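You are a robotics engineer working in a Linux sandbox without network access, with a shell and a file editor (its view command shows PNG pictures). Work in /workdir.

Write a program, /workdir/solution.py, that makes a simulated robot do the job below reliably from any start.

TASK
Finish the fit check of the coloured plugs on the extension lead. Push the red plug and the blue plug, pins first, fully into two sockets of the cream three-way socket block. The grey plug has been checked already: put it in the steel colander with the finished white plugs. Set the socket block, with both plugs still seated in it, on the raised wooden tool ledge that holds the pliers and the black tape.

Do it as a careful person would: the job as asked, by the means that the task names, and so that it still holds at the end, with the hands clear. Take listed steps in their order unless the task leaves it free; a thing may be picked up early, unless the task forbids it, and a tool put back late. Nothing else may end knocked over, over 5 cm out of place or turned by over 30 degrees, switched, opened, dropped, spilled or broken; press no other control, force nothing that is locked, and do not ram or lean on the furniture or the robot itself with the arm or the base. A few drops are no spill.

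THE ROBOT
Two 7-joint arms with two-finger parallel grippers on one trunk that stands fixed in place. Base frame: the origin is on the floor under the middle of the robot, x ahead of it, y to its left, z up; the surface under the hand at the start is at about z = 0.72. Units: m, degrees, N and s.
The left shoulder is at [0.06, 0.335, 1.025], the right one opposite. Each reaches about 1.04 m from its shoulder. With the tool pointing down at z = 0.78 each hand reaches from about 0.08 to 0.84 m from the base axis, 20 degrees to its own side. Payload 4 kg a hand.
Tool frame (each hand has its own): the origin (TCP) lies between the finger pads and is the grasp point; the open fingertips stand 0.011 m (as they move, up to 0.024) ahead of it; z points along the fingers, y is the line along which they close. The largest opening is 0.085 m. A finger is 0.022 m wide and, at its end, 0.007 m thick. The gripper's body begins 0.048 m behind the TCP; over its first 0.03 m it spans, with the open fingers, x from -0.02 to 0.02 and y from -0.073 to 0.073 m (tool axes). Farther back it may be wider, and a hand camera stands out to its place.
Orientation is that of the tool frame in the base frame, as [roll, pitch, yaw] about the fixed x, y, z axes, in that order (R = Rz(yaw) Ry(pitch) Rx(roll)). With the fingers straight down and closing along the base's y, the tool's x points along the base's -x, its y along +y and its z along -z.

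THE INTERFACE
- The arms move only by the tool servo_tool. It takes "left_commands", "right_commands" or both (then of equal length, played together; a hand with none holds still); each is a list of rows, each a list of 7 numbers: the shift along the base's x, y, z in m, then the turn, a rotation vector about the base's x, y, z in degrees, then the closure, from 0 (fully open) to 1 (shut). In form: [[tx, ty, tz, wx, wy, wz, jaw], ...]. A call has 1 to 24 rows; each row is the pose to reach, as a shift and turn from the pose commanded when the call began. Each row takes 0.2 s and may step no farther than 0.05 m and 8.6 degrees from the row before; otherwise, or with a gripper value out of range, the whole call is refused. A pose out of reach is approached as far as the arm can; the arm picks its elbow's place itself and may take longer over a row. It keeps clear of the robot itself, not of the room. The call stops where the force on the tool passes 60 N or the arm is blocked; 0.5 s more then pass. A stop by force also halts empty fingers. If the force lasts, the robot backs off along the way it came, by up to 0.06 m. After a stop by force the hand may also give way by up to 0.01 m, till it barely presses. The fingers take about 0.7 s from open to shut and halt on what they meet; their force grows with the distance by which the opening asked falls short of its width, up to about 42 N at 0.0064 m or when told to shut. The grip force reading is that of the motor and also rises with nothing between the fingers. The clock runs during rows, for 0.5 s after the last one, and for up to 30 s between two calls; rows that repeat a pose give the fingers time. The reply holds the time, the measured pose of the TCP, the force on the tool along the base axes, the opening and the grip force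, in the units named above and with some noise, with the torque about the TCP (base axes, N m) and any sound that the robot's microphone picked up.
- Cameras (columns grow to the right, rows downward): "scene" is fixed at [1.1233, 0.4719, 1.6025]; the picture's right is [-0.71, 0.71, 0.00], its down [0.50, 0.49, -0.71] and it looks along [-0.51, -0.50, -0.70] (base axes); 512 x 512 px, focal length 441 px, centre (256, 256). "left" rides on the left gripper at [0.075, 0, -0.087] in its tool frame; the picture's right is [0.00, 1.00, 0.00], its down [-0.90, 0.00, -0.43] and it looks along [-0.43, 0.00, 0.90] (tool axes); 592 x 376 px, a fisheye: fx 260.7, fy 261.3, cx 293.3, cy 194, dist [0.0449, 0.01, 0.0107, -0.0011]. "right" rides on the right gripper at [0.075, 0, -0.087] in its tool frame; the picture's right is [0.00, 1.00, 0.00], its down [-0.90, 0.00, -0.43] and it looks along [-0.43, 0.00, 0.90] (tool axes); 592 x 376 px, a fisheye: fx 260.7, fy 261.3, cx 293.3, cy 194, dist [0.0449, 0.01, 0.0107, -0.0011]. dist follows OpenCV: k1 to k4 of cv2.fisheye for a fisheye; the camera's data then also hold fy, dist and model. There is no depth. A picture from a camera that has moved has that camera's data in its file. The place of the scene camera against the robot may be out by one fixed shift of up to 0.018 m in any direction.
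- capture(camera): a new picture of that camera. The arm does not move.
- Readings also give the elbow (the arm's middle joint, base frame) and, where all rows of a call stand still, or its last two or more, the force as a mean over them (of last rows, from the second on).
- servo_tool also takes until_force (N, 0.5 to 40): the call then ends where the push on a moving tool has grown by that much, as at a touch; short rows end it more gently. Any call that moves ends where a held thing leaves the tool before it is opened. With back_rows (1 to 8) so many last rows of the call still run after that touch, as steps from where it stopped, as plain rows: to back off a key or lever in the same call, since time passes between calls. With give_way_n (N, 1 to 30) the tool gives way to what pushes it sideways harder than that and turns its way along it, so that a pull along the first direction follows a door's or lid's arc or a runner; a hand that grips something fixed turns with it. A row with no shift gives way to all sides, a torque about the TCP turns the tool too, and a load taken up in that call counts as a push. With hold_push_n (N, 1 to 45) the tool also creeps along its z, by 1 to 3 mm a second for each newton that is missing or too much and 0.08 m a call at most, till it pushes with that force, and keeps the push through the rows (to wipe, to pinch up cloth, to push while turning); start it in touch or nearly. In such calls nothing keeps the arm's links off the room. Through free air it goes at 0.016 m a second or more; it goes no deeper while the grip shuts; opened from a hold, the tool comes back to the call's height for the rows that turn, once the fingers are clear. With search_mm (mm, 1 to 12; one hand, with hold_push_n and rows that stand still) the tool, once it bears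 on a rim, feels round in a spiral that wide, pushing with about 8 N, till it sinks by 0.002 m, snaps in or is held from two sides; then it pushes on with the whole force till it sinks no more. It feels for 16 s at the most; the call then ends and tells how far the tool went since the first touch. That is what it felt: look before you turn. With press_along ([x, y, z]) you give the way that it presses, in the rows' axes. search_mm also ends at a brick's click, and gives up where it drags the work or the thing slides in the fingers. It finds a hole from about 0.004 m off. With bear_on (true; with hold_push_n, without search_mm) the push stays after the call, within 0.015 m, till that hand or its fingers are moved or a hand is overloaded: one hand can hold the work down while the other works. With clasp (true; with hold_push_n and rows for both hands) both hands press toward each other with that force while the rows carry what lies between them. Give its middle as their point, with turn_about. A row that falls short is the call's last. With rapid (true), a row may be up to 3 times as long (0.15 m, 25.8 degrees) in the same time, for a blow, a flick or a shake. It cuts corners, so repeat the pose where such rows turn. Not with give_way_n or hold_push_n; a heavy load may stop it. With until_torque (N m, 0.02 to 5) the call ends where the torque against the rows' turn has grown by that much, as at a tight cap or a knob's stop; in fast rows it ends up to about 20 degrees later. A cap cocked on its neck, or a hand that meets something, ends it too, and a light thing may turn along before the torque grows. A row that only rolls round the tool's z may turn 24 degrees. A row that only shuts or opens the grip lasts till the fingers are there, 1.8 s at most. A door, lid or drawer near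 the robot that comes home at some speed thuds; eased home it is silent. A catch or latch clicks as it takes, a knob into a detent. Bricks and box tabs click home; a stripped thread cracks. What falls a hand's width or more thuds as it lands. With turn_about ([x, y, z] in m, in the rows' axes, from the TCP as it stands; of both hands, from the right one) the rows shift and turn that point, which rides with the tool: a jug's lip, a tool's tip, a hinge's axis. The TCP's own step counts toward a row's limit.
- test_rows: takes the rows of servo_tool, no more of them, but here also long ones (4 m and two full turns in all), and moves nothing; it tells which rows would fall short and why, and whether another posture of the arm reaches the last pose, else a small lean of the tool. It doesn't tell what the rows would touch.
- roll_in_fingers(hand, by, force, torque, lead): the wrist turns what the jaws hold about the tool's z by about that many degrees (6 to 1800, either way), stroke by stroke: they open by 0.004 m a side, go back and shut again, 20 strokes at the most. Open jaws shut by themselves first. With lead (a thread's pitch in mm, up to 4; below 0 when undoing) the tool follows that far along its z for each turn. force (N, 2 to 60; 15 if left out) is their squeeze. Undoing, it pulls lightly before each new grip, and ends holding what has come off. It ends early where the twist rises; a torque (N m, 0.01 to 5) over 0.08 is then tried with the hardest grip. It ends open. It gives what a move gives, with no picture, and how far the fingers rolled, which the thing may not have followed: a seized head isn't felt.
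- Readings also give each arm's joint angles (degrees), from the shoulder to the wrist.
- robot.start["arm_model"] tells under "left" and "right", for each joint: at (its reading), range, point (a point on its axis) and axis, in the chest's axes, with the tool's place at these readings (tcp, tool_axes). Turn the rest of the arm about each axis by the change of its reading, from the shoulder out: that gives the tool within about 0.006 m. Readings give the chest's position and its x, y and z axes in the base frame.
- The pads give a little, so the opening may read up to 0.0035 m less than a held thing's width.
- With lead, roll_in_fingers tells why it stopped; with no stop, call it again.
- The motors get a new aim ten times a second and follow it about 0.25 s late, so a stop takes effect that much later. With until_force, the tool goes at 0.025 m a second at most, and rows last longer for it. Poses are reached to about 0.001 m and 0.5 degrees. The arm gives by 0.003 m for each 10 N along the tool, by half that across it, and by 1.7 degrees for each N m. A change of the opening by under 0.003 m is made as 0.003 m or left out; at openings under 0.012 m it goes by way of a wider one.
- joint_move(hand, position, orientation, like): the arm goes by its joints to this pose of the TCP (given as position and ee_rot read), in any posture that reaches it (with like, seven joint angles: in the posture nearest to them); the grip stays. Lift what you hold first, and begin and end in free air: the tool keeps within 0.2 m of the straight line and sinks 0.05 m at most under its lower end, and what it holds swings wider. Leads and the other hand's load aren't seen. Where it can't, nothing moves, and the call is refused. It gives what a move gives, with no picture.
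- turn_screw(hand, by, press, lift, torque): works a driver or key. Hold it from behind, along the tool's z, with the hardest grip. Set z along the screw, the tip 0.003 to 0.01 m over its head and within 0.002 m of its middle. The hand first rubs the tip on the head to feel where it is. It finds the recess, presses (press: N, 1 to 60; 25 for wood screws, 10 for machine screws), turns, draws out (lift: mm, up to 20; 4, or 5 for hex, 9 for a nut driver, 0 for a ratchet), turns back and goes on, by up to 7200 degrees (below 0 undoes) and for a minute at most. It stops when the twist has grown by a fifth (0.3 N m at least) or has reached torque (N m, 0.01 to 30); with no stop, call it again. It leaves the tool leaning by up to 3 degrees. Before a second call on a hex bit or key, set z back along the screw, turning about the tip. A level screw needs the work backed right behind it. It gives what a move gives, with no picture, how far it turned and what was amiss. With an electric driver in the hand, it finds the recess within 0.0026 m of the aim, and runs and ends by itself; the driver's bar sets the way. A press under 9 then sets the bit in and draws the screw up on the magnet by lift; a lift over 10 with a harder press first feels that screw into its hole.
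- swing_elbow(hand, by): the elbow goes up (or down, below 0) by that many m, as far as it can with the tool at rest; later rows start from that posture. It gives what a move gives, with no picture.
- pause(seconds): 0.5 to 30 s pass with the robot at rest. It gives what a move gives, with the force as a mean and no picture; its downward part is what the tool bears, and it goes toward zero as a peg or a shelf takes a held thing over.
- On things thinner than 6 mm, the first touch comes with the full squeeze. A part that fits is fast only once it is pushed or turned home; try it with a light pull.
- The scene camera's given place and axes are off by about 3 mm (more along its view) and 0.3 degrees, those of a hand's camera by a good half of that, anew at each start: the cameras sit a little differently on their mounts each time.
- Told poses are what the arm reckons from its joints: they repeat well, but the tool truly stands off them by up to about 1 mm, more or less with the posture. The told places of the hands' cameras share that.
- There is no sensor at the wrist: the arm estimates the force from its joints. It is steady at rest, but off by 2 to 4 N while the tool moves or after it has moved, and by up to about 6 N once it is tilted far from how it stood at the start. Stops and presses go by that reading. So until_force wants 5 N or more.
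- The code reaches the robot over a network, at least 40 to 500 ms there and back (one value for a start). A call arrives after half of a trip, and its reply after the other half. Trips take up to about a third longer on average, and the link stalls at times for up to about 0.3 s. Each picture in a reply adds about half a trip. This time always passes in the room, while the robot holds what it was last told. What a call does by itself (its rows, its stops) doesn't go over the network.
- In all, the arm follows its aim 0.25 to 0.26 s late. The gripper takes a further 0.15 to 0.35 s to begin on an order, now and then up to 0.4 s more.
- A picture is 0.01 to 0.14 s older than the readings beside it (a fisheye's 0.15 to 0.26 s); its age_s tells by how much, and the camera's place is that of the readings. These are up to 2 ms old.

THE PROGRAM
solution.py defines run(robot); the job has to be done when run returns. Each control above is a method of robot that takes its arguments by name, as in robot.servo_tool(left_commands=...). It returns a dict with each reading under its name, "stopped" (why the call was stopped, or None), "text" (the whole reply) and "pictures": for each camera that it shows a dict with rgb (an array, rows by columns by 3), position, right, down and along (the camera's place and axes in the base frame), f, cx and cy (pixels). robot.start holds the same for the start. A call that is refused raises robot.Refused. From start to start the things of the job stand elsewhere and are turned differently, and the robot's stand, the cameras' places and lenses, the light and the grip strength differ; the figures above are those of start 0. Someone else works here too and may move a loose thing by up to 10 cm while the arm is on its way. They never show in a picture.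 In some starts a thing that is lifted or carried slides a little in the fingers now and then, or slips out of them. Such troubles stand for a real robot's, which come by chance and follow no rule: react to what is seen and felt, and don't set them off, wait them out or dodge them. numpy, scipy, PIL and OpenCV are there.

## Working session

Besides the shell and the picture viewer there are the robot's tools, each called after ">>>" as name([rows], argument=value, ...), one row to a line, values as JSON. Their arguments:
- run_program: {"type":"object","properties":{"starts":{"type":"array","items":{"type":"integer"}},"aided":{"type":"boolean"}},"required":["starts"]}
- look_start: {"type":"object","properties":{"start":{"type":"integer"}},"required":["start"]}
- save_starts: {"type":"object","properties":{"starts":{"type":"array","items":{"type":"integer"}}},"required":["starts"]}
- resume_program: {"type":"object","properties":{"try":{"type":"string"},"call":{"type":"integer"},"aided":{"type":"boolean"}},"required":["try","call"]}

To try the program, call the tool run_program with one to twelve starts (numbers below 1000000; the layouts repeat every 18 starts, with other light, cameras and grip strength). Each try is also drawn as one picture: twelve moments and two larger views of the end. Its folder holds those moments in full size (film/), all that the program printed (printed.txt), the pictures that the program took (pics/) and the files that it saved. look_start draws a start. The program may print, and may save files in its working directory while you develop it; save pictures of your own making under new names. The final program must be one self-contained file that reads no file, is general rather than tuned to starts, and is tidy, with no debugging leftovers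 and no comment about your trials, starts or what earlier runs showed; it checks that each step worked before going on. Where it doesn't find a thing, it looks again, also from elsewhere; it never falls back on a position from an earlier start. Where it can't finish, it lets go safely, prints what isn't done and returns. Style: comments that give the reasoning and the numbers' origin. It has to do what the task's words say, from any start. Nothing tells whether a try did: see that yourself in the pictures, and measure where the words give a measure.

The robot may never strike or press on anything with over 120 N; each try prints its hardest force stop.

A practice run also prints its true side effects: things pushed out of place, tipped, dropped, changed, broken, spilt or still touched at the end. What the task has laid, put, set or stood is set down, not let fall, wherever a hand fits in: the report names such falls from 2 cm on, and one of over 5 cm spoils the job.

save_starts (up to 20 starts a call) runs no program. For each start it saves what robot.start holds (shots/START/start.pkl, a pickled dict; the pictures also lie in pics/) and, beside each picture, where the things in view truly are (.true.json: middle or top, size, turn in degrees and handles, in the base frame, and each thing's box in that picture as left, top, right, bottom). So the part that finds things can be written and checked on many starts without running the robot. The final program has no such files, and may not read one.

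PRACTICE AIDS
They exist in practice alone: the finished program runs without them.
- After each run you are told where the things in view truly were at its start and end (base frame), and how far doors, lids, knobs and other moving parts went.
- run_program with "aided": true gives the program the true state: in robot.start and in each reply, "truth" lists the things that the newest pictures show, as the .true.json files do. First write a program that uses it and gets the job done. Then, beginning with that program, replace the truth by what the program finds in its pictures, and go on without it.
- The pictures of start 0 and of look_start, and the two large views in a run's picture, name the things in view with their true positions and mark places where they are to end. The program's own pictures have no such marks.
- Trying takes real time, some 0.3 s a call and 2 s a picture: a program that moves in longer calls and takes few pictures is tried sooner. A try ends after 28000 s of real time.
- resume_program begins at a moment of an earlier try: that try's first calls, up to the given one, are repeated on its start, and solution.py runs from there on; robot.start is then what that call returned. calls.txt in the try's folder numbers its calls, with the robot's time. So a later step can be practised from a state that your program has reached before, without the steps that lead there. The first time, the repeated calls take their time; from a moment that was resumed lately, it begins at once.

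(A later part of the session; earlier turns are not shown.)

>>> run_program(starts=[0], aided=true)

```text
start 0: the program ran to its end; ended at 28 s after 21 calls; force stops 0; side effects: none; picture: runs/002_start0/film.png
truly, at the start (base frame, m): red plug middle [0.55, 0.025, 0.727], turned -90.0 degrees; three-way socket block middle [0.614, -0.169, 0.73], turned 22.0 degrees; blue plug middle [0.55, -0.075, 0.727], turned -90.0 degrees; grey plug middle [0.6, -0.3, 0.727], turned -90.0 degrees; steel colander middle [0.825, -0.194, 0.763], turned -117.0 degrees; tool ledge top [0.65, 0.275, 0.805], turned -90.0 degrees; pliers handle middle [0.647, 0.244, 0.81], turned to 0.0 degrees (shut 0.0, open 36.0); steel pliers middle [0.652, 0.232, 0.809], turned -90.0 degrees; green plug middle [0.58, -0.45, 0.727], turned -90.0 degrees; insulating tape roll middle [0.714, 0.271, 0.814], turned -70.0 degrees; black screwdriver middle [0.666, 0.32, 0.814], turned 95.0 degrees; glass cup middle [0.766, 0.239, 0.839], turned -90.0 degrees
truly, at the end (base frame, m): red plug middle [0.55, 0.025, 0.727], turned -90.0 degrees; three-way socket block middle [0.614, -0.169, 0.73], turned 22.0 degrees; blue plug middle [0.55, -0.075, 0.727], turned -90.0 degrees; grey plug middle [0.6, -0.3, 0.727], turned -90.0 degrees; steel colander middle [0.825, -0.194, 0.763], turned -117.0 degrees; tool ledge top [0.65, 0.275, 0.805], turned -90.0 degrees; extension cord middle [0.635, -0.029, 0.727]; white plug middle [0.772, -0.171, 0.74], turned 161.0 degrees; white plug middle [0.791, -0.003, 0.756], turned -161.0 degrees; white plug middle [0.812, -0.03, 0.766], turned 109.0 degrees; plug cover middle [0.733, 0.07, 0.731], turned 48.0 degrees; lead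 plug middle [0.733, 0.07, 0.724], turned 48.0 degrees; white plug middle [0.789, 0.026, 0.746], turned 1.0 degrees; white plug middle [0.787, 0.07, 0.761], turned 172.0 degrees; white plug middle [0.815, -0.143, 0.734], turned 137.0 degrees; right box flap middle [0.846, -0.065, 0.787], turned to 212.0 degrees (shut 0.0, open 212.0)
truly, parts that move: pliers handle turns from 0 (shut) to 36 (open) degrees: 0 at the start, 0 to 0 on the way, 0 at the end; right box flap turns from 0 (shut) to 212 (open) degrees: 212 at the start, 212 to 212 on the way, 212 at the end
 91, 'foot_top_z': [0.803, 0.824]}, {'name': 'glass cup', 'centre': [0.766, 0.239, 0.839], 'size': [0.085, 0.083, 0.068], 'yaw': -90.0, 'tilt': 0, 'foot_top_z': [0.805, 0.873]}]
t: 1.8
left_position: [0.4492, 0.3003, 1.0496]
left_ee_rot: [-179.8, 0.0, 179.9]
left_force: [-0.2, -0.6, 1.9]
left_wrist_torque: [0.1, -0.13, 0.04]
left_gripper_width: 0.0853
left_gripper_force: 0.0
left_joint angles: [-19.7, 14.1, -30.4, 91.7, 7.1, 76.1, 168.5]
left_elbow: [0.1511, 0.3691, 1.4341]
right_position: [0.4473, -0.3088, 1.0559]
right_ee_rot: [179.9, 0.0, 179.9]
right_force: [-0.4, 0.5, 0.2]
right_wrist_torque: [-0.06, -0.05, 0.04]
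right_gripper_width: 0.0853
right_gripper_force: 0.0
right_joint angles: [-48.3, 34.7, -86.7, 90.5, 34.6, 87.6, 140.7]
right_elbow: [0.207, -0.513, 1.374]
left joints allow a turn about the tool's z of: [10.0, -360.0]
chest position: [-0.0001, -0.0001, 1.0248]
chest axes: [[1.0, 0.0, 0.0], [0.0, 1.0, 0.0], [0.0, 0.0, 1.0]] dict_keys([]) dict_keys(['stopped', 'text', 't', 'left_position', 'left_ee_rot', 'left_force', 'left_wrist_torque', 'left_gripper_width', 'left_gripper_force', 'left_joint angles', 'left_elbow', 'right_position', 'right_ee_rot', 'right_force', 'right_wrist_torque', 'right_gripper_width', 'right_gripper_force', 'right_joint angles', 'right_elbow', "left joints allow a turn about the tool's z of", 'chest position', 'chest axes', 'truth', 'pictures'])
 right t 4.7 p [ 0.5999 -0.1692  0.7994] err [-0.1 -0.2 -0.6] rerr [ 0.  -0.  -0.1] f [ 1.2  0.3 -0.4] w 0.0853 q [-10.9, 63.9, -59.6, 78.0, 55.8, 69.3, 126.5]
block ['right']
 right t 6.6 p [ 0.6302 -0.1692  0.7648] err [ 0.2 -0.2 -0.2] rerr [ 0.  -0.  -0.1] f [ 0.7 -1.3 -0.5] w 0.0853 q [-8.9, 68.7, -57.4, 71.6, 57.3, 68.8, 129.8]
block2 ['right']
 right t 12.1 p [0.5801 0.0252 0.7601] err [0.1 0.2 0.1] rerr [ 0.  -0.  -0.1] f [1.  0.3 0.2] w 0.0853 q [13.4, 71.8, -56.3, 61.0, 56.2, 72.0, 116.5]
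red ['right']
 right t 14.7 p [0.5779 0.0236 0.7982] err [-2.1 -1.4 -1.8] rerr [ 0.09 -1.4  -0.14] f [ 0.4  0.1 -0.6] w 0.0853 q [28.0, 85.7, -58.5, 3.2, 45.4, 112.6, 146.3]
red25 ['right']
 right t 16.0 p [0.5765 0.0235 0.7981] err [21.5 -1.5 28.1] rerr [  0.43 -21.    -0.19] f [ 1.2  0.2 -0.6] w 0.0853 q [27.3, 85.4, -58.8, 4.6, 45.0, 112.2, 145.8]
red45 ['right']
sc ['scene']
l ['left']
 right t 25.4 p [ 0.5742 -0.0775  0.7868] err [ 19.2  -2.5 -13.2] rerr [  0.23 -21.3    0.2 ] f [-0.9 -1.2  0.3] w 0.0853 q [8.2, 67.0, -51.4, 119.8, 130.3, 80.2, 40.2]
blue-30 ['right']
sc ['scene']
```

```bash
cd /workdir; ls runs/002_start0 runs/002_start0/pics; cat runs/002_start0/calls.txt | cut -c1-200; python3 -c "
from PIL import Image
import glob
fs=sorted(glob.glob('runs/002_start0/pics/*right.png'))
print(fs)
"
```

```text
runs/002_start0:
calls.txt
film
film.png
log.pkl
pics
printed.txt
solution.py

runs/002_start0/pics:
000_left.json
000_left.png
000_right.json
000_right.png
000_scene.json
000_scene.png
003_right.json
003_right.png
006_right.json
006_right.png
011_right.json
011_right.png
013_right.json
013_right.png
015_right.json
015_right.png
016_scene.json
016_scene.png
017_left.json
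017_left.png
022_right.json
022_right.png
023_scene.json
023_scene.png
1 1.8 s servo_tool
2 4.7 s servo_tool
3 5.0 s capture
4 6.6 s servo_tool
5 6.9 s capture
6 8.4 s servo_tool
7 10.3 s servo_tool
8 12.1 s servo_tool
9 12.3 s capture
10 14.7 s servo_tool
11 14.9 s capture
12 16.0 s servo_tool
13 16.3 s capture
14 16.7 s capture
15 17.1 s capture
16 20.8 s servo_tool
17 23.3 s servo_tool
18 25.4 s servo_tool
19 25.7 s capture
20 26.1 s capture
21 28.2 s servo_tool
['runs/002_start0/pics/000_right.png', 'runs/002_start0/pics/003_right.png', 'runs/002_start0/pics/006_right.png', 'runs/002_start0/pics/011_right.png', 'runs/002_start0/pics/013_right.png', 'runs/002_start0/pics/015_right.png', 'runs/002_start0/pics/022_right.png']
```

```bash
cd /workdir; cat > dev/mont.py <<'EOF'
import sys
from PIL import Image
def mont(fs,out,cols=2,scale=1.0,crop=None):
    ims=[Image.open(f).convert('RGB') if isinstance(f,str) else Image.fromarray(f) for f in fs]
    if crop: ims=[i.crop(crop) for i in ims]
    ims=[i.resize((int(i.width*scale),int(i.height*scale)),Image.BICUBIC) for i in ims]
    w=max(i.width for i in ims);h=max(i.height for i in ims)
    W=Image.new('RGB',(w*cols,h*((len(ims)+cols-1)//cols)))
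    for j,i in enumerate(ims): W.paste(i,(w*(j%cols),h*(j//cols)))
    W.save(out)
if __name__=='__main__':
    mont(sys.argv[4:],sys.argv[1],int(sys.argv[2]),float(sys.argv[3]))
EOF
P=runs/002_start0/pics; python3 dev/mont.py pics/a.png 2 1.3 $P/003_right.png $P/006_right.png $P/011_right.png $P/013_right.png $P/022_right.png $P/023_scene.png
```

```text
(no output)
```

View /workdir/pics/a.png

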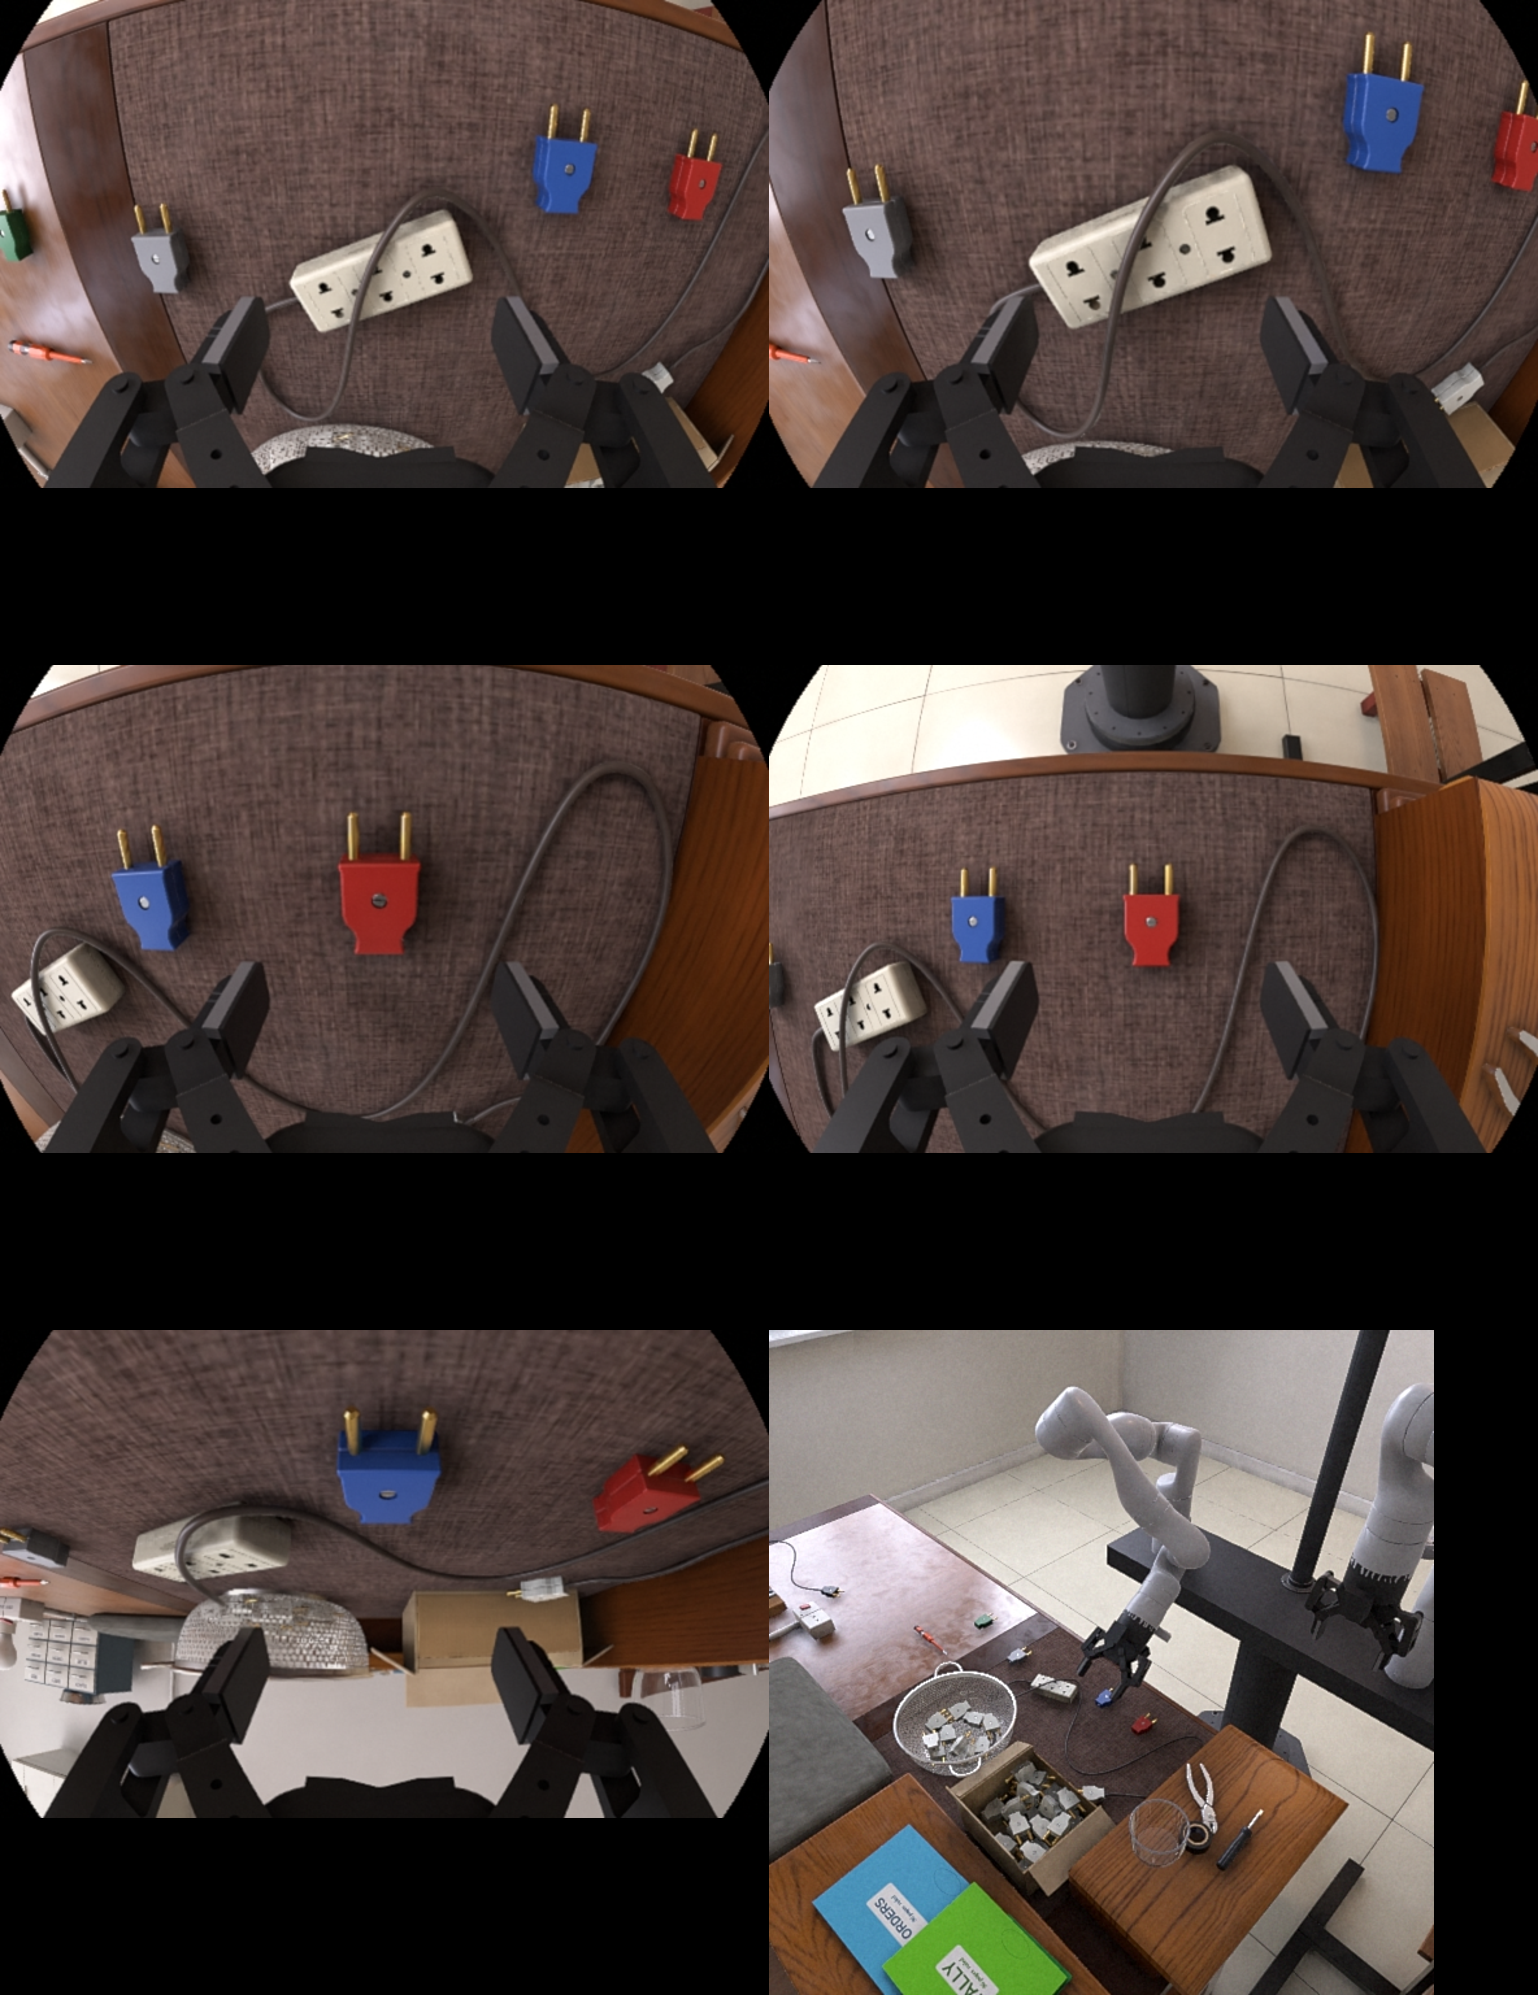

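```bash
cd /workdir; cat > dev/cam.py <<'EOF'
import numpy as np, cv2, json, pickle
from PIL import Image
def load(path):
    p=json.load(open(path.replace('.png','.json')))
    p={k:(np.array(v) if isinstance(v,list) else v) for k,v in p.items()}
    p['rgb']=np.array(Image.open(path).convert('RGB')); return p
def project(p,X):
    X=np.asarray(X,float); A=np.array([p['right'],p['down'],p['along']]); c=(X-p['position'])@A.T
    if 'dist' in p:
        r=np.hypot(c[...,0],c[...,1])+1e-12; th=np.arctan2(r,c[...,2]); k=p['dist']; t2=th*th
        d=th*(1+t2*(k[0]+t2*(k[1]+t2*(k[2]+t2*k[3]))))/r
        return np.stack([p['cx']+p['f']*d*c[...,0],p['cy']+p['fy']*d*c[...,1]],-1)
    return np.stack([p['cx']+p['f']*c[...,0]/c[...,2],p['cy']+p['f']*c[...,1]/c[...,2]],-1)
def ray(p,uv):
    uv=np.asarray(uv,float); A=np.array([p['right'],p['down'],p['along']])
    x=(uv[...,0]-p['cx'])/p['f']; y=(uv[...,1]-p['cy'])/p.get('fy',p['f'])
    if 'dist' in p:
        d=np.hypot(x,y)+1e-12; th=d.copy(); k=p['dist']
        for _ in range(12):
            t2=th*th; th=d/(1+t2*(k[0]+t2*(k[1]+t2*(k[2]+t2*k[3]))))
        c=np.stack([np.sin(th)*x/d,np.sin(th)*y/d,np.cos(th)],-1)
    else:
        c=np.stack([x,y,np.ones_like(x)],-1); c/=np.linalg.norm(c,axis=-1,keepdims=True)
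    return c@A
def onplane(p,uv,z):
    d=ray(p,uv); return p['position']+d*((z-p['position'][2])/d[...,2])[...,None]
def top(p,x0,x1,y0,y1,z,res):
    # rows: x grows downward, cols: y grows to the right
    xs=np.arange(x0,x1,res); ys=np.arange(y0,y1,res)
    X=np.stack(np.broadcast_arrays(xs[:,None],ys[None,:],z),-1)
    uv=project(p,X).astype(np.float32)
    return cv2.remap(p['rgb'],uv[...,0],uv[...,1],cv2.INTER_CUBIC)
def things(i):
    th={}
    for c in ['scene','left','right']:
        for t in json.load(open(f'/workdir/shots/{i}/pics/000_{c}.true.json'))['things']: th.setdefault(t['name'],t)
    return th
EOF
cat > dev/t1.py <<'EOF'
import sys; sys.path.insert(0,'dev')
from cam import *; from mont import mont
ims=[]
for i in range(18):
    p=load(f'shots/{i}/pics/000_right.png'); r=things(i)['red plug']['centre']
    im=top(p,r[0]-0.12,r[0]+0.18,r[1]-0.38,r[1]+0.17,0.73,0.0011)
    im=(255*(im/255.)**0.7).astype(np.uint8); cv2.putText(im,str(i),(5,20),0,0.7,(255,255,0),2); ims.append(im)
mont(ims,'pics/a.png',3)
EOF
python3 dev/t1.py
```

```text
(no output)
```

View /workdir/pics/a.png

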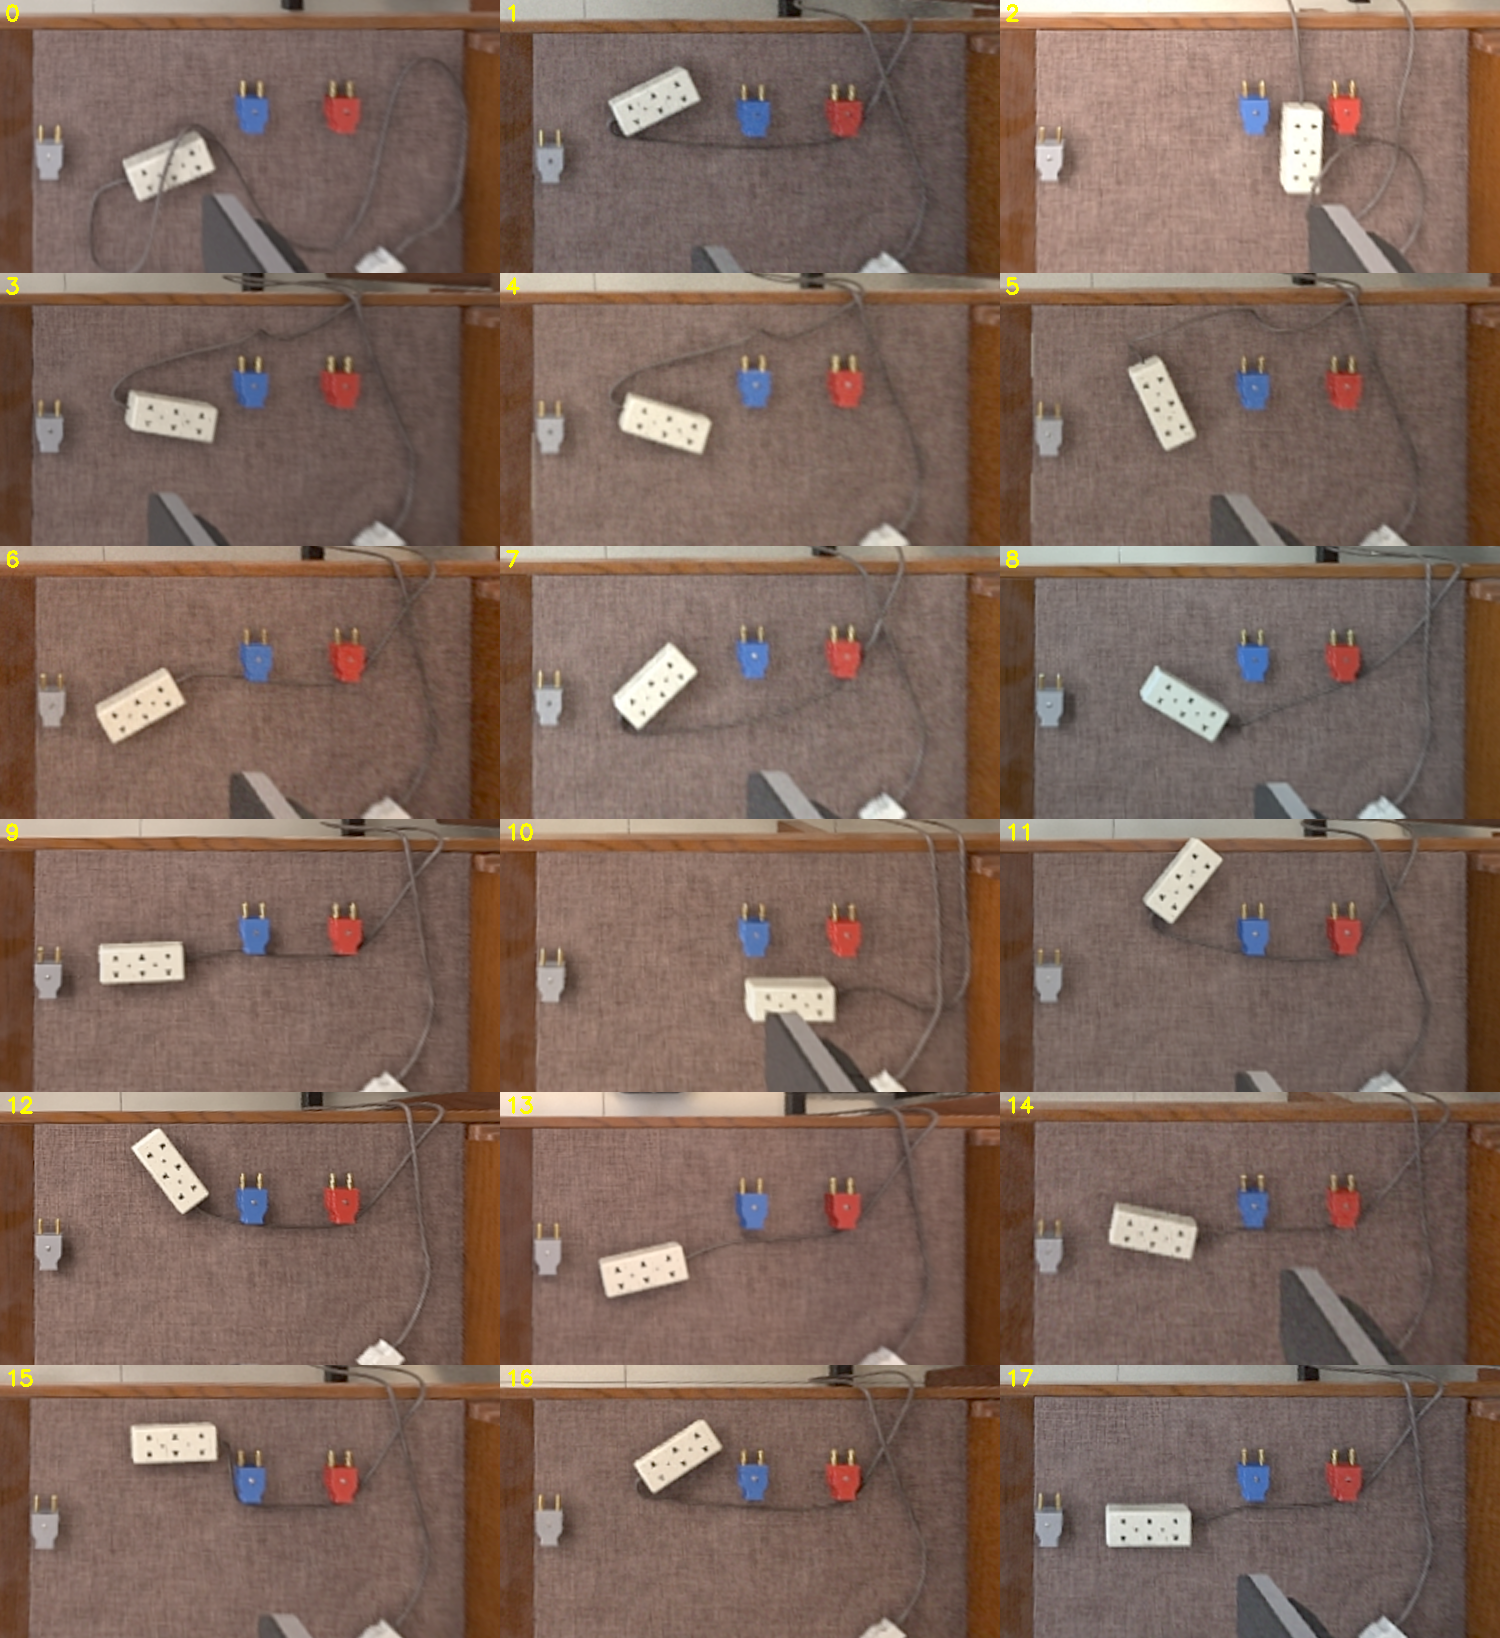

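```bash
cd /workdir; cat > dev/t2.py <<'EOF'
import sys; sys.path.insert(0,'dev')
from cam import *; from mont import mont
P='runs/002_start0/pics/'
def grid(im,res,step=0.005):
    im=im.copy(); n=step/res
    for k in range(0,int(max(im.shape)/n)+1):
        c=(0,255,0) if k%2==0 else (0,120,0)
        q=int(round(k*n))
        cv2.line(im,(q,0),(q,8),c);cv2.line(im,(0,q),(8,q),c)
        for j in range(0,int(max(im.shape)/n)+1): cv2.circle(im,(q,int(round(j*n))),1,c,-1)
    return im
ims=[]
res=0.00014
for f,z in [('011',0.735),('011',0.7275),('013',0.735)]:
    p=load(P+f+'_right.png'); ims.append(grid(top(p,0.515,0.585,0.0,0.05,z,res),res))
mont(ims,'pics/a.png',3)
p=load(P+'006_right.png')
c=np.array([0.614,-0.169,0.741]); a=np.radians(22); ex=np.array([np.cos(a),np.sin(a),0]); ey=np.array([-np.sin(a),np.cos(a),0])
res=0.0001
xs=np.arange(-0.025,0.025,res); ys=np.arange(-0.055,0.055,res)
uv=project(p,c+xs[:,None,None]*ex+ys[None,:,None]*ey).astype(np.float32)
b=grid(cv2.remap(p['rgb'],uv[...,0],uv[...,1],cv2.INTER_CUBIC),res)
mont([np.array(Image.open('pics/a.png')),b],'pics/a.png',1)
EOF
python3 dev/t2.py
```

```text
(no output)
```

View /workdir/pics/a.png

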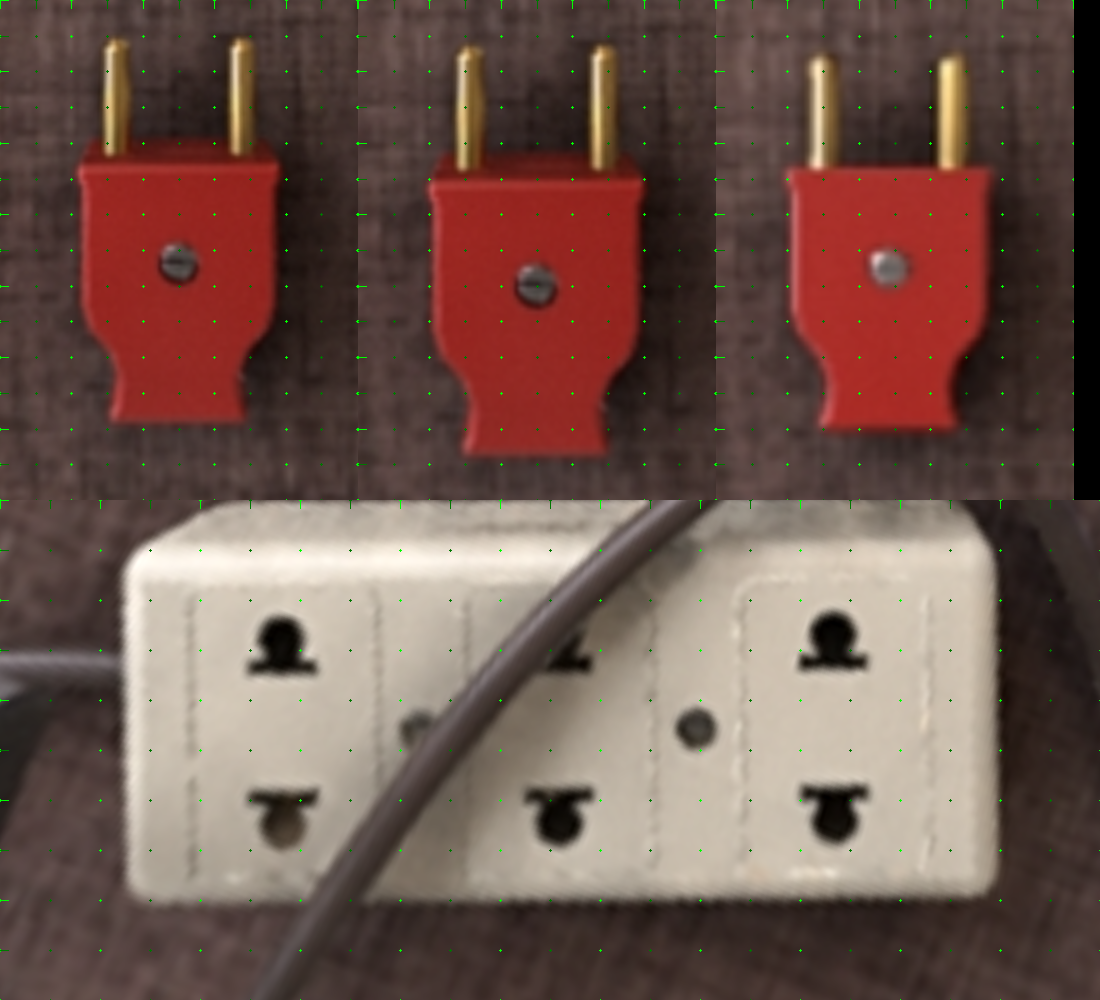

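```bash
cd /workdir; ls . dev runs; cat > dev/kin.py <<'EOF'
import numpy as np, pickle
from scipy.spatial.transform import Rotation as Rot
from scipy.optimize import least_squares
S=pickle.load(open('/workdir/shots/0/start.pkl','rb')); M=S['arm_model']; CH=np.array(S['chest position'])
def fk(side,q,links=False):
    m=M[side]; R=np.eye(3); t=np.zeros(3); pts=[]
    for a,p,q0,qq in zip(m['axis'],m['point'],m['at'],q):
        a=np.array(a)/np.linalg.norm(a); p=np.array(p); r=Rot.from_rotvec(a*(qq-q0),degrees=True).as_matrix()
        pts.append(R@p+t+CH)
        t=R@(p-r@p)+t; R=R@r
    out=(R@np.array(m['tcp'])+t+CH, R@np.array(m['tool_axes']).T)
    return out+(np.array(pts),) if links else out
def ik(side,p,R,q0,w=1e-4):
    lo,hi=np.array(M[side]['range']).T; q0=np.clip(q0,lo+0.01,hi-0.01)
    def f(q):
        a,b=fk(side,q); return np.r_[(a-p)*10,Rot.from_matrix(b@R.T).as_rotvec(),w*(q-q0)]
    s=least_squares(f,q0,bounds=(lo,hi)); return s.x,np.linalg.norm(s.fun[:6])
if __name__=='__main__':
    print(fk('right',[8.2, 67.0, -51.4, 119.8, 130.3, 80.2, 40.2]))
    print(fk('right',[13.4, 71.8, -56.3, 61.0, 56.2, 72.0, 116.5]))
    print(fk('left',[-19.7, 14.1, -30.4, 91.7, 7.1, 76.1, 168.5]))
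EOF
python3 dev/kin.py
```

```text
.:
dev
layouts.txt
pics
runs
shots
solution.py
start0

dev:
base.py
cam.py
mont.py
t1.py
t2.py

runs:
002_start0
(array([ 0.57465443, -0.07770126,  0.78730373]), array([[-0.62439851, -0.00508972,  0.78108964],
       [-0.00115889,  0.999985  ,  0.00559024],
       [-0.78110555,  0.00258552, -0.62439552]]))
(array([0.58030698, 0.0243921 , 0.75949391]), array([[-9.99995637e-01,  3.00282253e-03, -6.65903409e-04],
       [ 3.00263316e-03,  9.99996729e-01, -3.50181294e-04],
       [ 6.63728545e-04, -3.52419477e-04, -1.00000074e+00]]))
(array([0.44942202, 0.29975231, 1.04992819]), array([[-9.99997131e-01,  2.43262712e-03,  9.53828848e-04],
       [ 2.42925560e-03,  9.99991353e-01, -3.51989983e-03],
       [-9.62383205e-04, -3.51787232e-03, -9.99993395e-01]]))
```

```bash
cd /workdir; cat > dev/base.py <<'EOF'
import numpy as np, pickle, cv2
from scipy.spatial.transform import Rotation as Rot
np.set_printoptions(precision=4,suppress=True,linewidth=200)
def Rz(a): return Rot.from_euler('z',a,degrees=True).as_matrix()
def Ry(a): return Rot.from_euler('y',a,degrees=True).as_matrix()
def Rx(a): return Rot.from_euler('x',a,degrees=True).as_matrix()
DOWN=np.diag([-1.,1,-1])
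def att(az,lean=0):
    # camera side at azimuth az; lean>0 tips the fingers toward the camera side
    return Rz(az-180)@Ry(lean)@DOWN
def jawfor(w): return float(np.clip(1-w/0.085,0,1))
class Arm:
    def __init__(s,robot,side):
        s.r=robot; s.side=side; s.read(robot.start); s.jaw=jawfor(s.w)
        if robot.start[side+'_gripper_force']>10: s.jaw=1.
    def read(s,o):
        s.o=o
        s.p=np.array(o[s.side+'_position']); s.R=Rot.from_euler('xyz',o[s.side+'_ee_rot'],degrees=True).as_matrix()
        s.w=o[s.side+'_gripper_width']; s.f=np.array(o[s.side+'_force'])
    def send(s,rows,**kw):
        o=s.r.servo_tool(**{s.side+'_commands':[[float(v) for v in r] for r in rows]},**kw); s.read(o)
        if o['stopped']: print('STOPPED',o['stopped'])
        return o
    def move(s,p=None,R=None,jaw=None,step=0.04,ang=7.5,hold=0,**kw):
        p=s.p if p is None else np.array(p,float); R=s.R if R is None else R
        if jaw is not None: s.jaw=jaw
        for _ in range(4):
            d=p-s.p; w=Rot.from_matrix(R@s.R.T).as_rotvec(degrees=True)
            n=max(1,int(np.ceil(max(np.linalg.norm(d)/step,np.linalg.norm(w)/ang))))
            m=min(n,24-hold)
            rows=[[*(d*k/n),*(w*k/n),s.jaw] for k in range(1,m+1)]
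            if m==n: rows+=[rows[-1]]*hold
            o=s.send(rows,**kw)
            if o['stopped'] or m==n: break
        e=np.linalg.norm(s.p-p); er=np.linalg.norm(Rot.from_matrix(R@s.R.T).as_rotvec(degrees=True))
        if (e>0.003 or er>1.5) and not o['stopped']: print('SHORT',s.side,round(e,4),round(er,1),extra(o))
        return o
    def grip(s,jaw,n=2):
        s.jaw=jaw; return s.send([[0,0,0,0,0,0,jaw]]*n)
    def show(s,tag=''):
        print(tag,s.side,'t',s.o['t'],'p',s.p,'rot',s.o[s.side+'_ee_rot'],'f',s.f,'w',s.w,s.o[s.side+'_gripper_force'],'q',s.o[s.side+'_joint angles'],extra(s.o))
def extra(o):
    return [l for l in o['text'].split('\n') if not l.startswith(('left_','right_','chest','t:','left joints','right joints'))]
def truth(o,name):
    for t in o['truth']:
        if t['name']==name: return t
EOF
cat dev/base.py > solution.py; cat >> solution.py <<'EOF'
def run(robot):
    R=Arm(robot,'right'); L=Arm(robot,'left')
    def snap(tag,cam):
        o=robot.capture(camera=cam); print('snap',tag,cam,[(t['name'],t['centre'],t['yaw'],t['tilt']) for t in o['truth'] if t['name'] in('red plug','three-way socket block')]); return o
    c=np.array(truth(robot.start,'red plug')['centre']); b=truth(robot.start,'three-way socket block')
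    front=c+[-0.027+0.0173,0,0]; front[2]=0.7275
    g=front+[0.010,0,0]
    L.move([g[0],g[1]-0.05,0.80],att(180),jaw=jawfor(0.028)); L.grip(L.jaw); L.show('pre')
    L.move([g[0],g[1]-0.05,0.755],hold=1); L.show('pre')
    L.move([g[0],g[1]-0.05,0.735],until_force=6,step=0.003); L.show('touch')
    L.move([g[0],g[1]-0.05,0.80],att(180),jaw=jawfor(0.046))
    L.move([g[0],g[1],0.80],att(180)); L.move([g[0],g[1],0.7485],att(180),hold=1); L.show('at'); snap('at','left')
    L.grip(1.0,3); L.show('closed'); snap('closed','left')
    off=L.R.T@(front-L.p); print('off',off)
    L.move(L.p+[0,0,0.06]); L.show('lift')
    RL=att(140,-60); H=np.array([0.53,-0.06,0.84])
    L.move(H-RL@off,RL); L.show('hand-over'); snap('ho','left')
    F=L.p+L.R@off; a=L.R[:,0]
    RR=np.array([L.R[:,1],L.R[:,2],a]).T
    if RR[0,0]>0: RR=RR@np.diag([-1,-1,1])
    print(RR,np.linalg.det(RR))
    P=F-a*0.0275
    R.move(P-a*0.07,RR,jaw=jawfor(0.035)); R.show('r pre'); snap('pre','right'); snap('pre','scene')
    R.move(P,RR,step=0.015,hold=1); R.show('r at'); snap('at','right'); snap('at','left')
    R.grip(1.0,3); R.show('r closed'); L.read(R.o); L.show()
    L.grip(jawfor(0.05),3); L.show('l open'); snap('at','right'); snap('at','left');snap('pre','scene')
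    L.move(L.p-L.R[:,2]*0.06); snap('at','left')
    L.move(L.p-L.R[:,2]*0.05+[0,0.05,0.03]); R.read(L.o); R.show()
EOF
```

```text
(no output)
```

>>> run_program(starts=[3], aided=true)

```text
start 3: the program ran to its end; ended at 28 s after 27 calls; force stops 0; side effects: spare is still touched; picture: runs/003_start3/film.png
truly, at the start (base frame, m): red plug middle [0.55, 0.025, 0.727], turned -90.0 degrees; three-way socket block middle [0.588, -0.166, 0.73], turned -9.0 degrees; blue plug middle [0.55, -0.075, 0.727], turned -90.0 degrees; grey plug middle [0.6, -0.3, 0.727], turned -90.0 degrees; steel colander middle [0.825, -0.194, 0.763], turned -117.0 degrees; tool ledge top [0.65, 0.275, 0.805], turned -90.0 degrees; green plug middle [0.58, -0.45, 0.727], turned -90.0 degrees; pliers handle middle [0.647, 0.244, 0.81], turned to 0.0 degrees (shut 0.0, open 36.0); steel pliers middle [0.652, 0.232, 0.809], turned -90.0 degrees; orange tester screwdriver middle [0.71, -0.484, 0.726], turned 0.0 degrees; white plug middle [0.797, -0.25, 0.737], turned 85.0 degrees; insulating tape roll middle [0.714, 0.271, 0.814], turned -70.0 degrees; black screwdriver middle [0.666, 0.32, 0.814], turned 95.0 degrees; white plug middle [0.778, -0.209, 0.733], turned -151.0 degrees; white plug middle [0.772, -0.171, 0.74], turned 161.0 degrees; glass cup middle [0.766, 0.239, 0.839], turned -90.0 degrees
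truly, at the end (base frame, m): red plug middle [0.532, -0.062, 0.849], turned -129.0 degrees; three-way socket block middle [0.588, -0.166, 0.73], turned -9.0 degrees; blue plug middle [0.55, -0.075, 0.727], turned -90.0 degrees; grey plug middle [0.6, -0.3, 0.727], turned -90.0 degrees; steel colander middle [0.825, -0.194, 0.763], turned -117.0 degrees; tool ledge top [0.65, 0.275, 0.805], turned -90.0 degrees; extension cord middle [0.502, 0.01, 0.677]; stripped cord end middle [0.72, 0.083, 0.727], turned 48.0 degrees; plug cover middle [0.733, 0.07, 0.731], turned 48.0 degrees; lead plug middle [0.733, 0.07, 0.724], turned 48.0 degrees; white plug middle [0.791, -0.003, 0.756], turned -161.0 degrees; white plug middle [0.772, -0.171, 0.74], turned 161.0 degrees; white plug middle [0.812, -0.03, 0.766], turned 109.0 degrees; white plug middle [0.789, 0.026, 0.746], turned 1.0 degrees; white plug middle [0.787, 0.07, 0.761], turned 172.0 degrees; white plug middle [0.796, 0.028, 0.731], turned 4.0 degrees
truly, parts that move: pliers handle turns from 0 (shut) to 36 (open) degrees: 0 at the start, 0 to 0 on the way, 0 at the end
.3, 19.6, -59.6, 137.7] []
snap ho left [('red plug', [0.534, -0.064, 0.849], -130.0, 30), ('three-way socket block', [0.588, -0.166, 0.73], -9.0, 0)]
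[[-0.6413 -0.6671 -0.3791]
 [-0.7672  0.5537  0.3237]
 [-0.0061  0.4985 -0.8669]] 1.0000000000000007
r pre right t 19.0 p [ 0.5672 -0.0927  0.9251] rot [150.1, 0.0, -130.0] f [ 0.  -0.4 -0.4] w 0.0348 0.0 q [25.2, 55.4, 34.0, 53.1, -46.4, 101.9, -128.0] []
snap pre right [('red plug', [0.534, -0.063, 0.848], -130.0, 30), ('three-way socket block', [0.588, -0.166, 0.73], -9.0, 0)]
snap pre scene [('red plug', [0.534, -0.063, 0.848], -130.0, 30), ('three-way socket block', [0.588, -0.166, 0.73], -9.0, 0)]
r at right t 21.2 p [ 0.5409 -0.0676  0.8657] rot [150.2, 0.8, -129.7] f [ 1.2  0.  -0.1] w 0.0348 0.1 q [30.3, 56.2, 34.5, 64.5, -48.3, 92.0, -123.1] []
snap at right [('red plug', [0.534, -0.064, 0.848], -130.0, 30), ('three-way socket block', [0.588, -0.166, 0.73], -9.0, 0)]
snap at left [('red plug', [0.534, -0.064, 0.848], -130.0, 30), ('three-way socket block', [0.588, -0.166, 0.73], -9.0, 0)]
r closed right t 23.4 p [ 0.5413 -0.0687  0.8656] rot [150.3, 0.7, -129.8] f [ 1.8 -1.  -0.5] w 0.0148 31.1 q [30.2, 56.2, 34.5, 64.4, -48.3, 92.0, -123.1] []
 left t 23.4 p [ 0.5195 -0.0516  0.8598] rot [179.3, 60.1, 139.7] f [-5.1 -1.2  2.1] w 0.0285 30.6 q [72.5, 53.6, 46.9, 130.5, 19.4, -59.5, 137.8] []
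l open left t 25.1 p [ 0.5202 -0.0524  0.8591] rot [-179.7, 59.9, 140.5] f [-3.4 -2.8  0.3] w 0.0503 0.0 q [72.1, 53.5, 46.7, 130.2, 19.8, -59.4, 137.4] []
snap at right [('red plug', [0.532, -0.062, 0.849], -130.0, 30), ('three-way socket block', [0.588, -0.166, 0.73], -9.0, 0)]
snap at left [('red plug', [0.532, -0.062, 0.849], -130.0, 30), ('three-way socket block', [0.588, -0.166, 0.73], -9.0, 0)]
snap pre scene [('red plug', [0.532, -0.062, 0.849], -130.0, 30), ('three-way socket block', [0.588, -0.166, 0.73], -9.0, 0)]
snap at left [('red plug', [0.532, -0.062, 0.849], -129.0, 30), ('three-way socket block', [0.588, -0.166, 0.73], -9.0, 0)]
SHORT left 0.053 0.1 ['left hand out of reach, approached as far as the arm can: row 2 (row 2: joint 4 at its end (1 is at the shoulder); short by 0.02 m and 0.0 degrees)']
 right t 28.4 p [ 0.5407 -0.068   0.8659] rot [150.2, 0.8, -129.7] f [ 0.6 -0.3 -0.3] w 0.0148 31.2 q [30.3, 56.1, 34.5, 64.5, -48.3, 92.0, -123.1] ['left hand out of reach, approached as far as the arm can: row 2 (row 2: joint 4 at its end (1 is at the shoulder); short by 0.02 m and 0.0 degrees)']
```

```bash
cd /workdir; head -12 runs/003_start3/printed.txt | cut -c1-260; P=runs/003_start3/pics; ls $P | grep png | tr '\n' ' '; python3 dev/mont.py pics/a.png 3 0.9 $(ls $P/*.png | grep -v 000_)
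```

```text
pre left t 3.8 p [ 0.5506 -0.0248  0.7997] rot [-180.0, -0.1, 180.0] f [ 0.8  0.7 -0.3] w 0.0278 0.0 q [23.0, 57.0, -27.6, 67.5, 26.2, 61.5, 127.8] []
pre left t 5.0 p [ 0.55   -0.0254  0.7554] rot [-180.0, -0.1, 180.0] f [-0.4 -0.1  0.4] w 0.0278 0.1 q [23.4, 60.5, -26.5, 68.8, 27.6, 56.9, 126.8] []
STOPPED stopped in row 7 (left hand): the force on the tool changed by as much as was asked; the commanded pose now lies on the row's line, as far along as the tool got
touch left t 6.9 p [ 0.5502 -0.0252  0.7437] rot [-180.0, -0.1, 180.0] f [-1.1  0.5  0.5] w 0.0278 0.6 q [23.5, 61.5, -26.3, 68.9, 28.0, 55.7, 126.5] ["stopped in row 7 (left hand): the force on the tool changed by as much as was asked; the commanded pose now 
at left t 10.2 p [0.5499 0.0249 0.7478] rot [180.0, 0.2, 179.9] f [-1.4 -0.6 -0.4] w 0.0462 0.1 q [18.2, 58.2, -26.7, 76.8, 29.3, 51.7, 128.0] []
snap at left [('red plug', [0.55, 0.025, 0.727], -90.0, 90), ('three-way socket block', [0.588, -0.166, 0.73], -9.0, 0)]
closed left t 12.2 p [0.5502 0.0249 0.7484] rot [180.0, 0.3, 179.9] f [-0.4 -0.9  0. ] w 0.0285 30.5 q [18.2, 58.1, -26.7, 76.8, 29.3, 51.7, 128.0] []
snap closed left [('red plug', [0.55, 0.025, 0.727], -90.0, 90), ('three-way socket block', [0.588, -0.166, 0.73], -9.0, 0)]
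off [0.01   0.0001 0.0208]
lift left t 13.6 p [0.5501 0.0255 0.8087] rot [180.0, 0.2, -180.0] f [-2.1 -0.2  0.3] w 0.0285 30.9 q [17.1, 53.1, -29.0, 75.1, 27.2, 58.4, 129.5] []
hand-over left t 16.6 p [ 0.52   -0.0519  0.8603] rot [179.3, 60.1, 139.5] f [-2.8 -3.3 -0.1] w 0.0285 30.5 q [72.5, 53.7, 47.0, 130.3, 19.6, -59.6, 137.7] []
snap ho left [('red plug', [0.534, -0.064, 0.849], -130.0, 30), ('three-way socket block', [0.588, -0.166, 0.73], -9.0, 0)]
000_left.png 000_right.png 000_scene.png 009_left.png 012_left.png 015_left.png 018_right.png 019_scene.png 021_right.png 022_left.png 026_right.png 027_left.png 028_scene.png 030_left.png 
```

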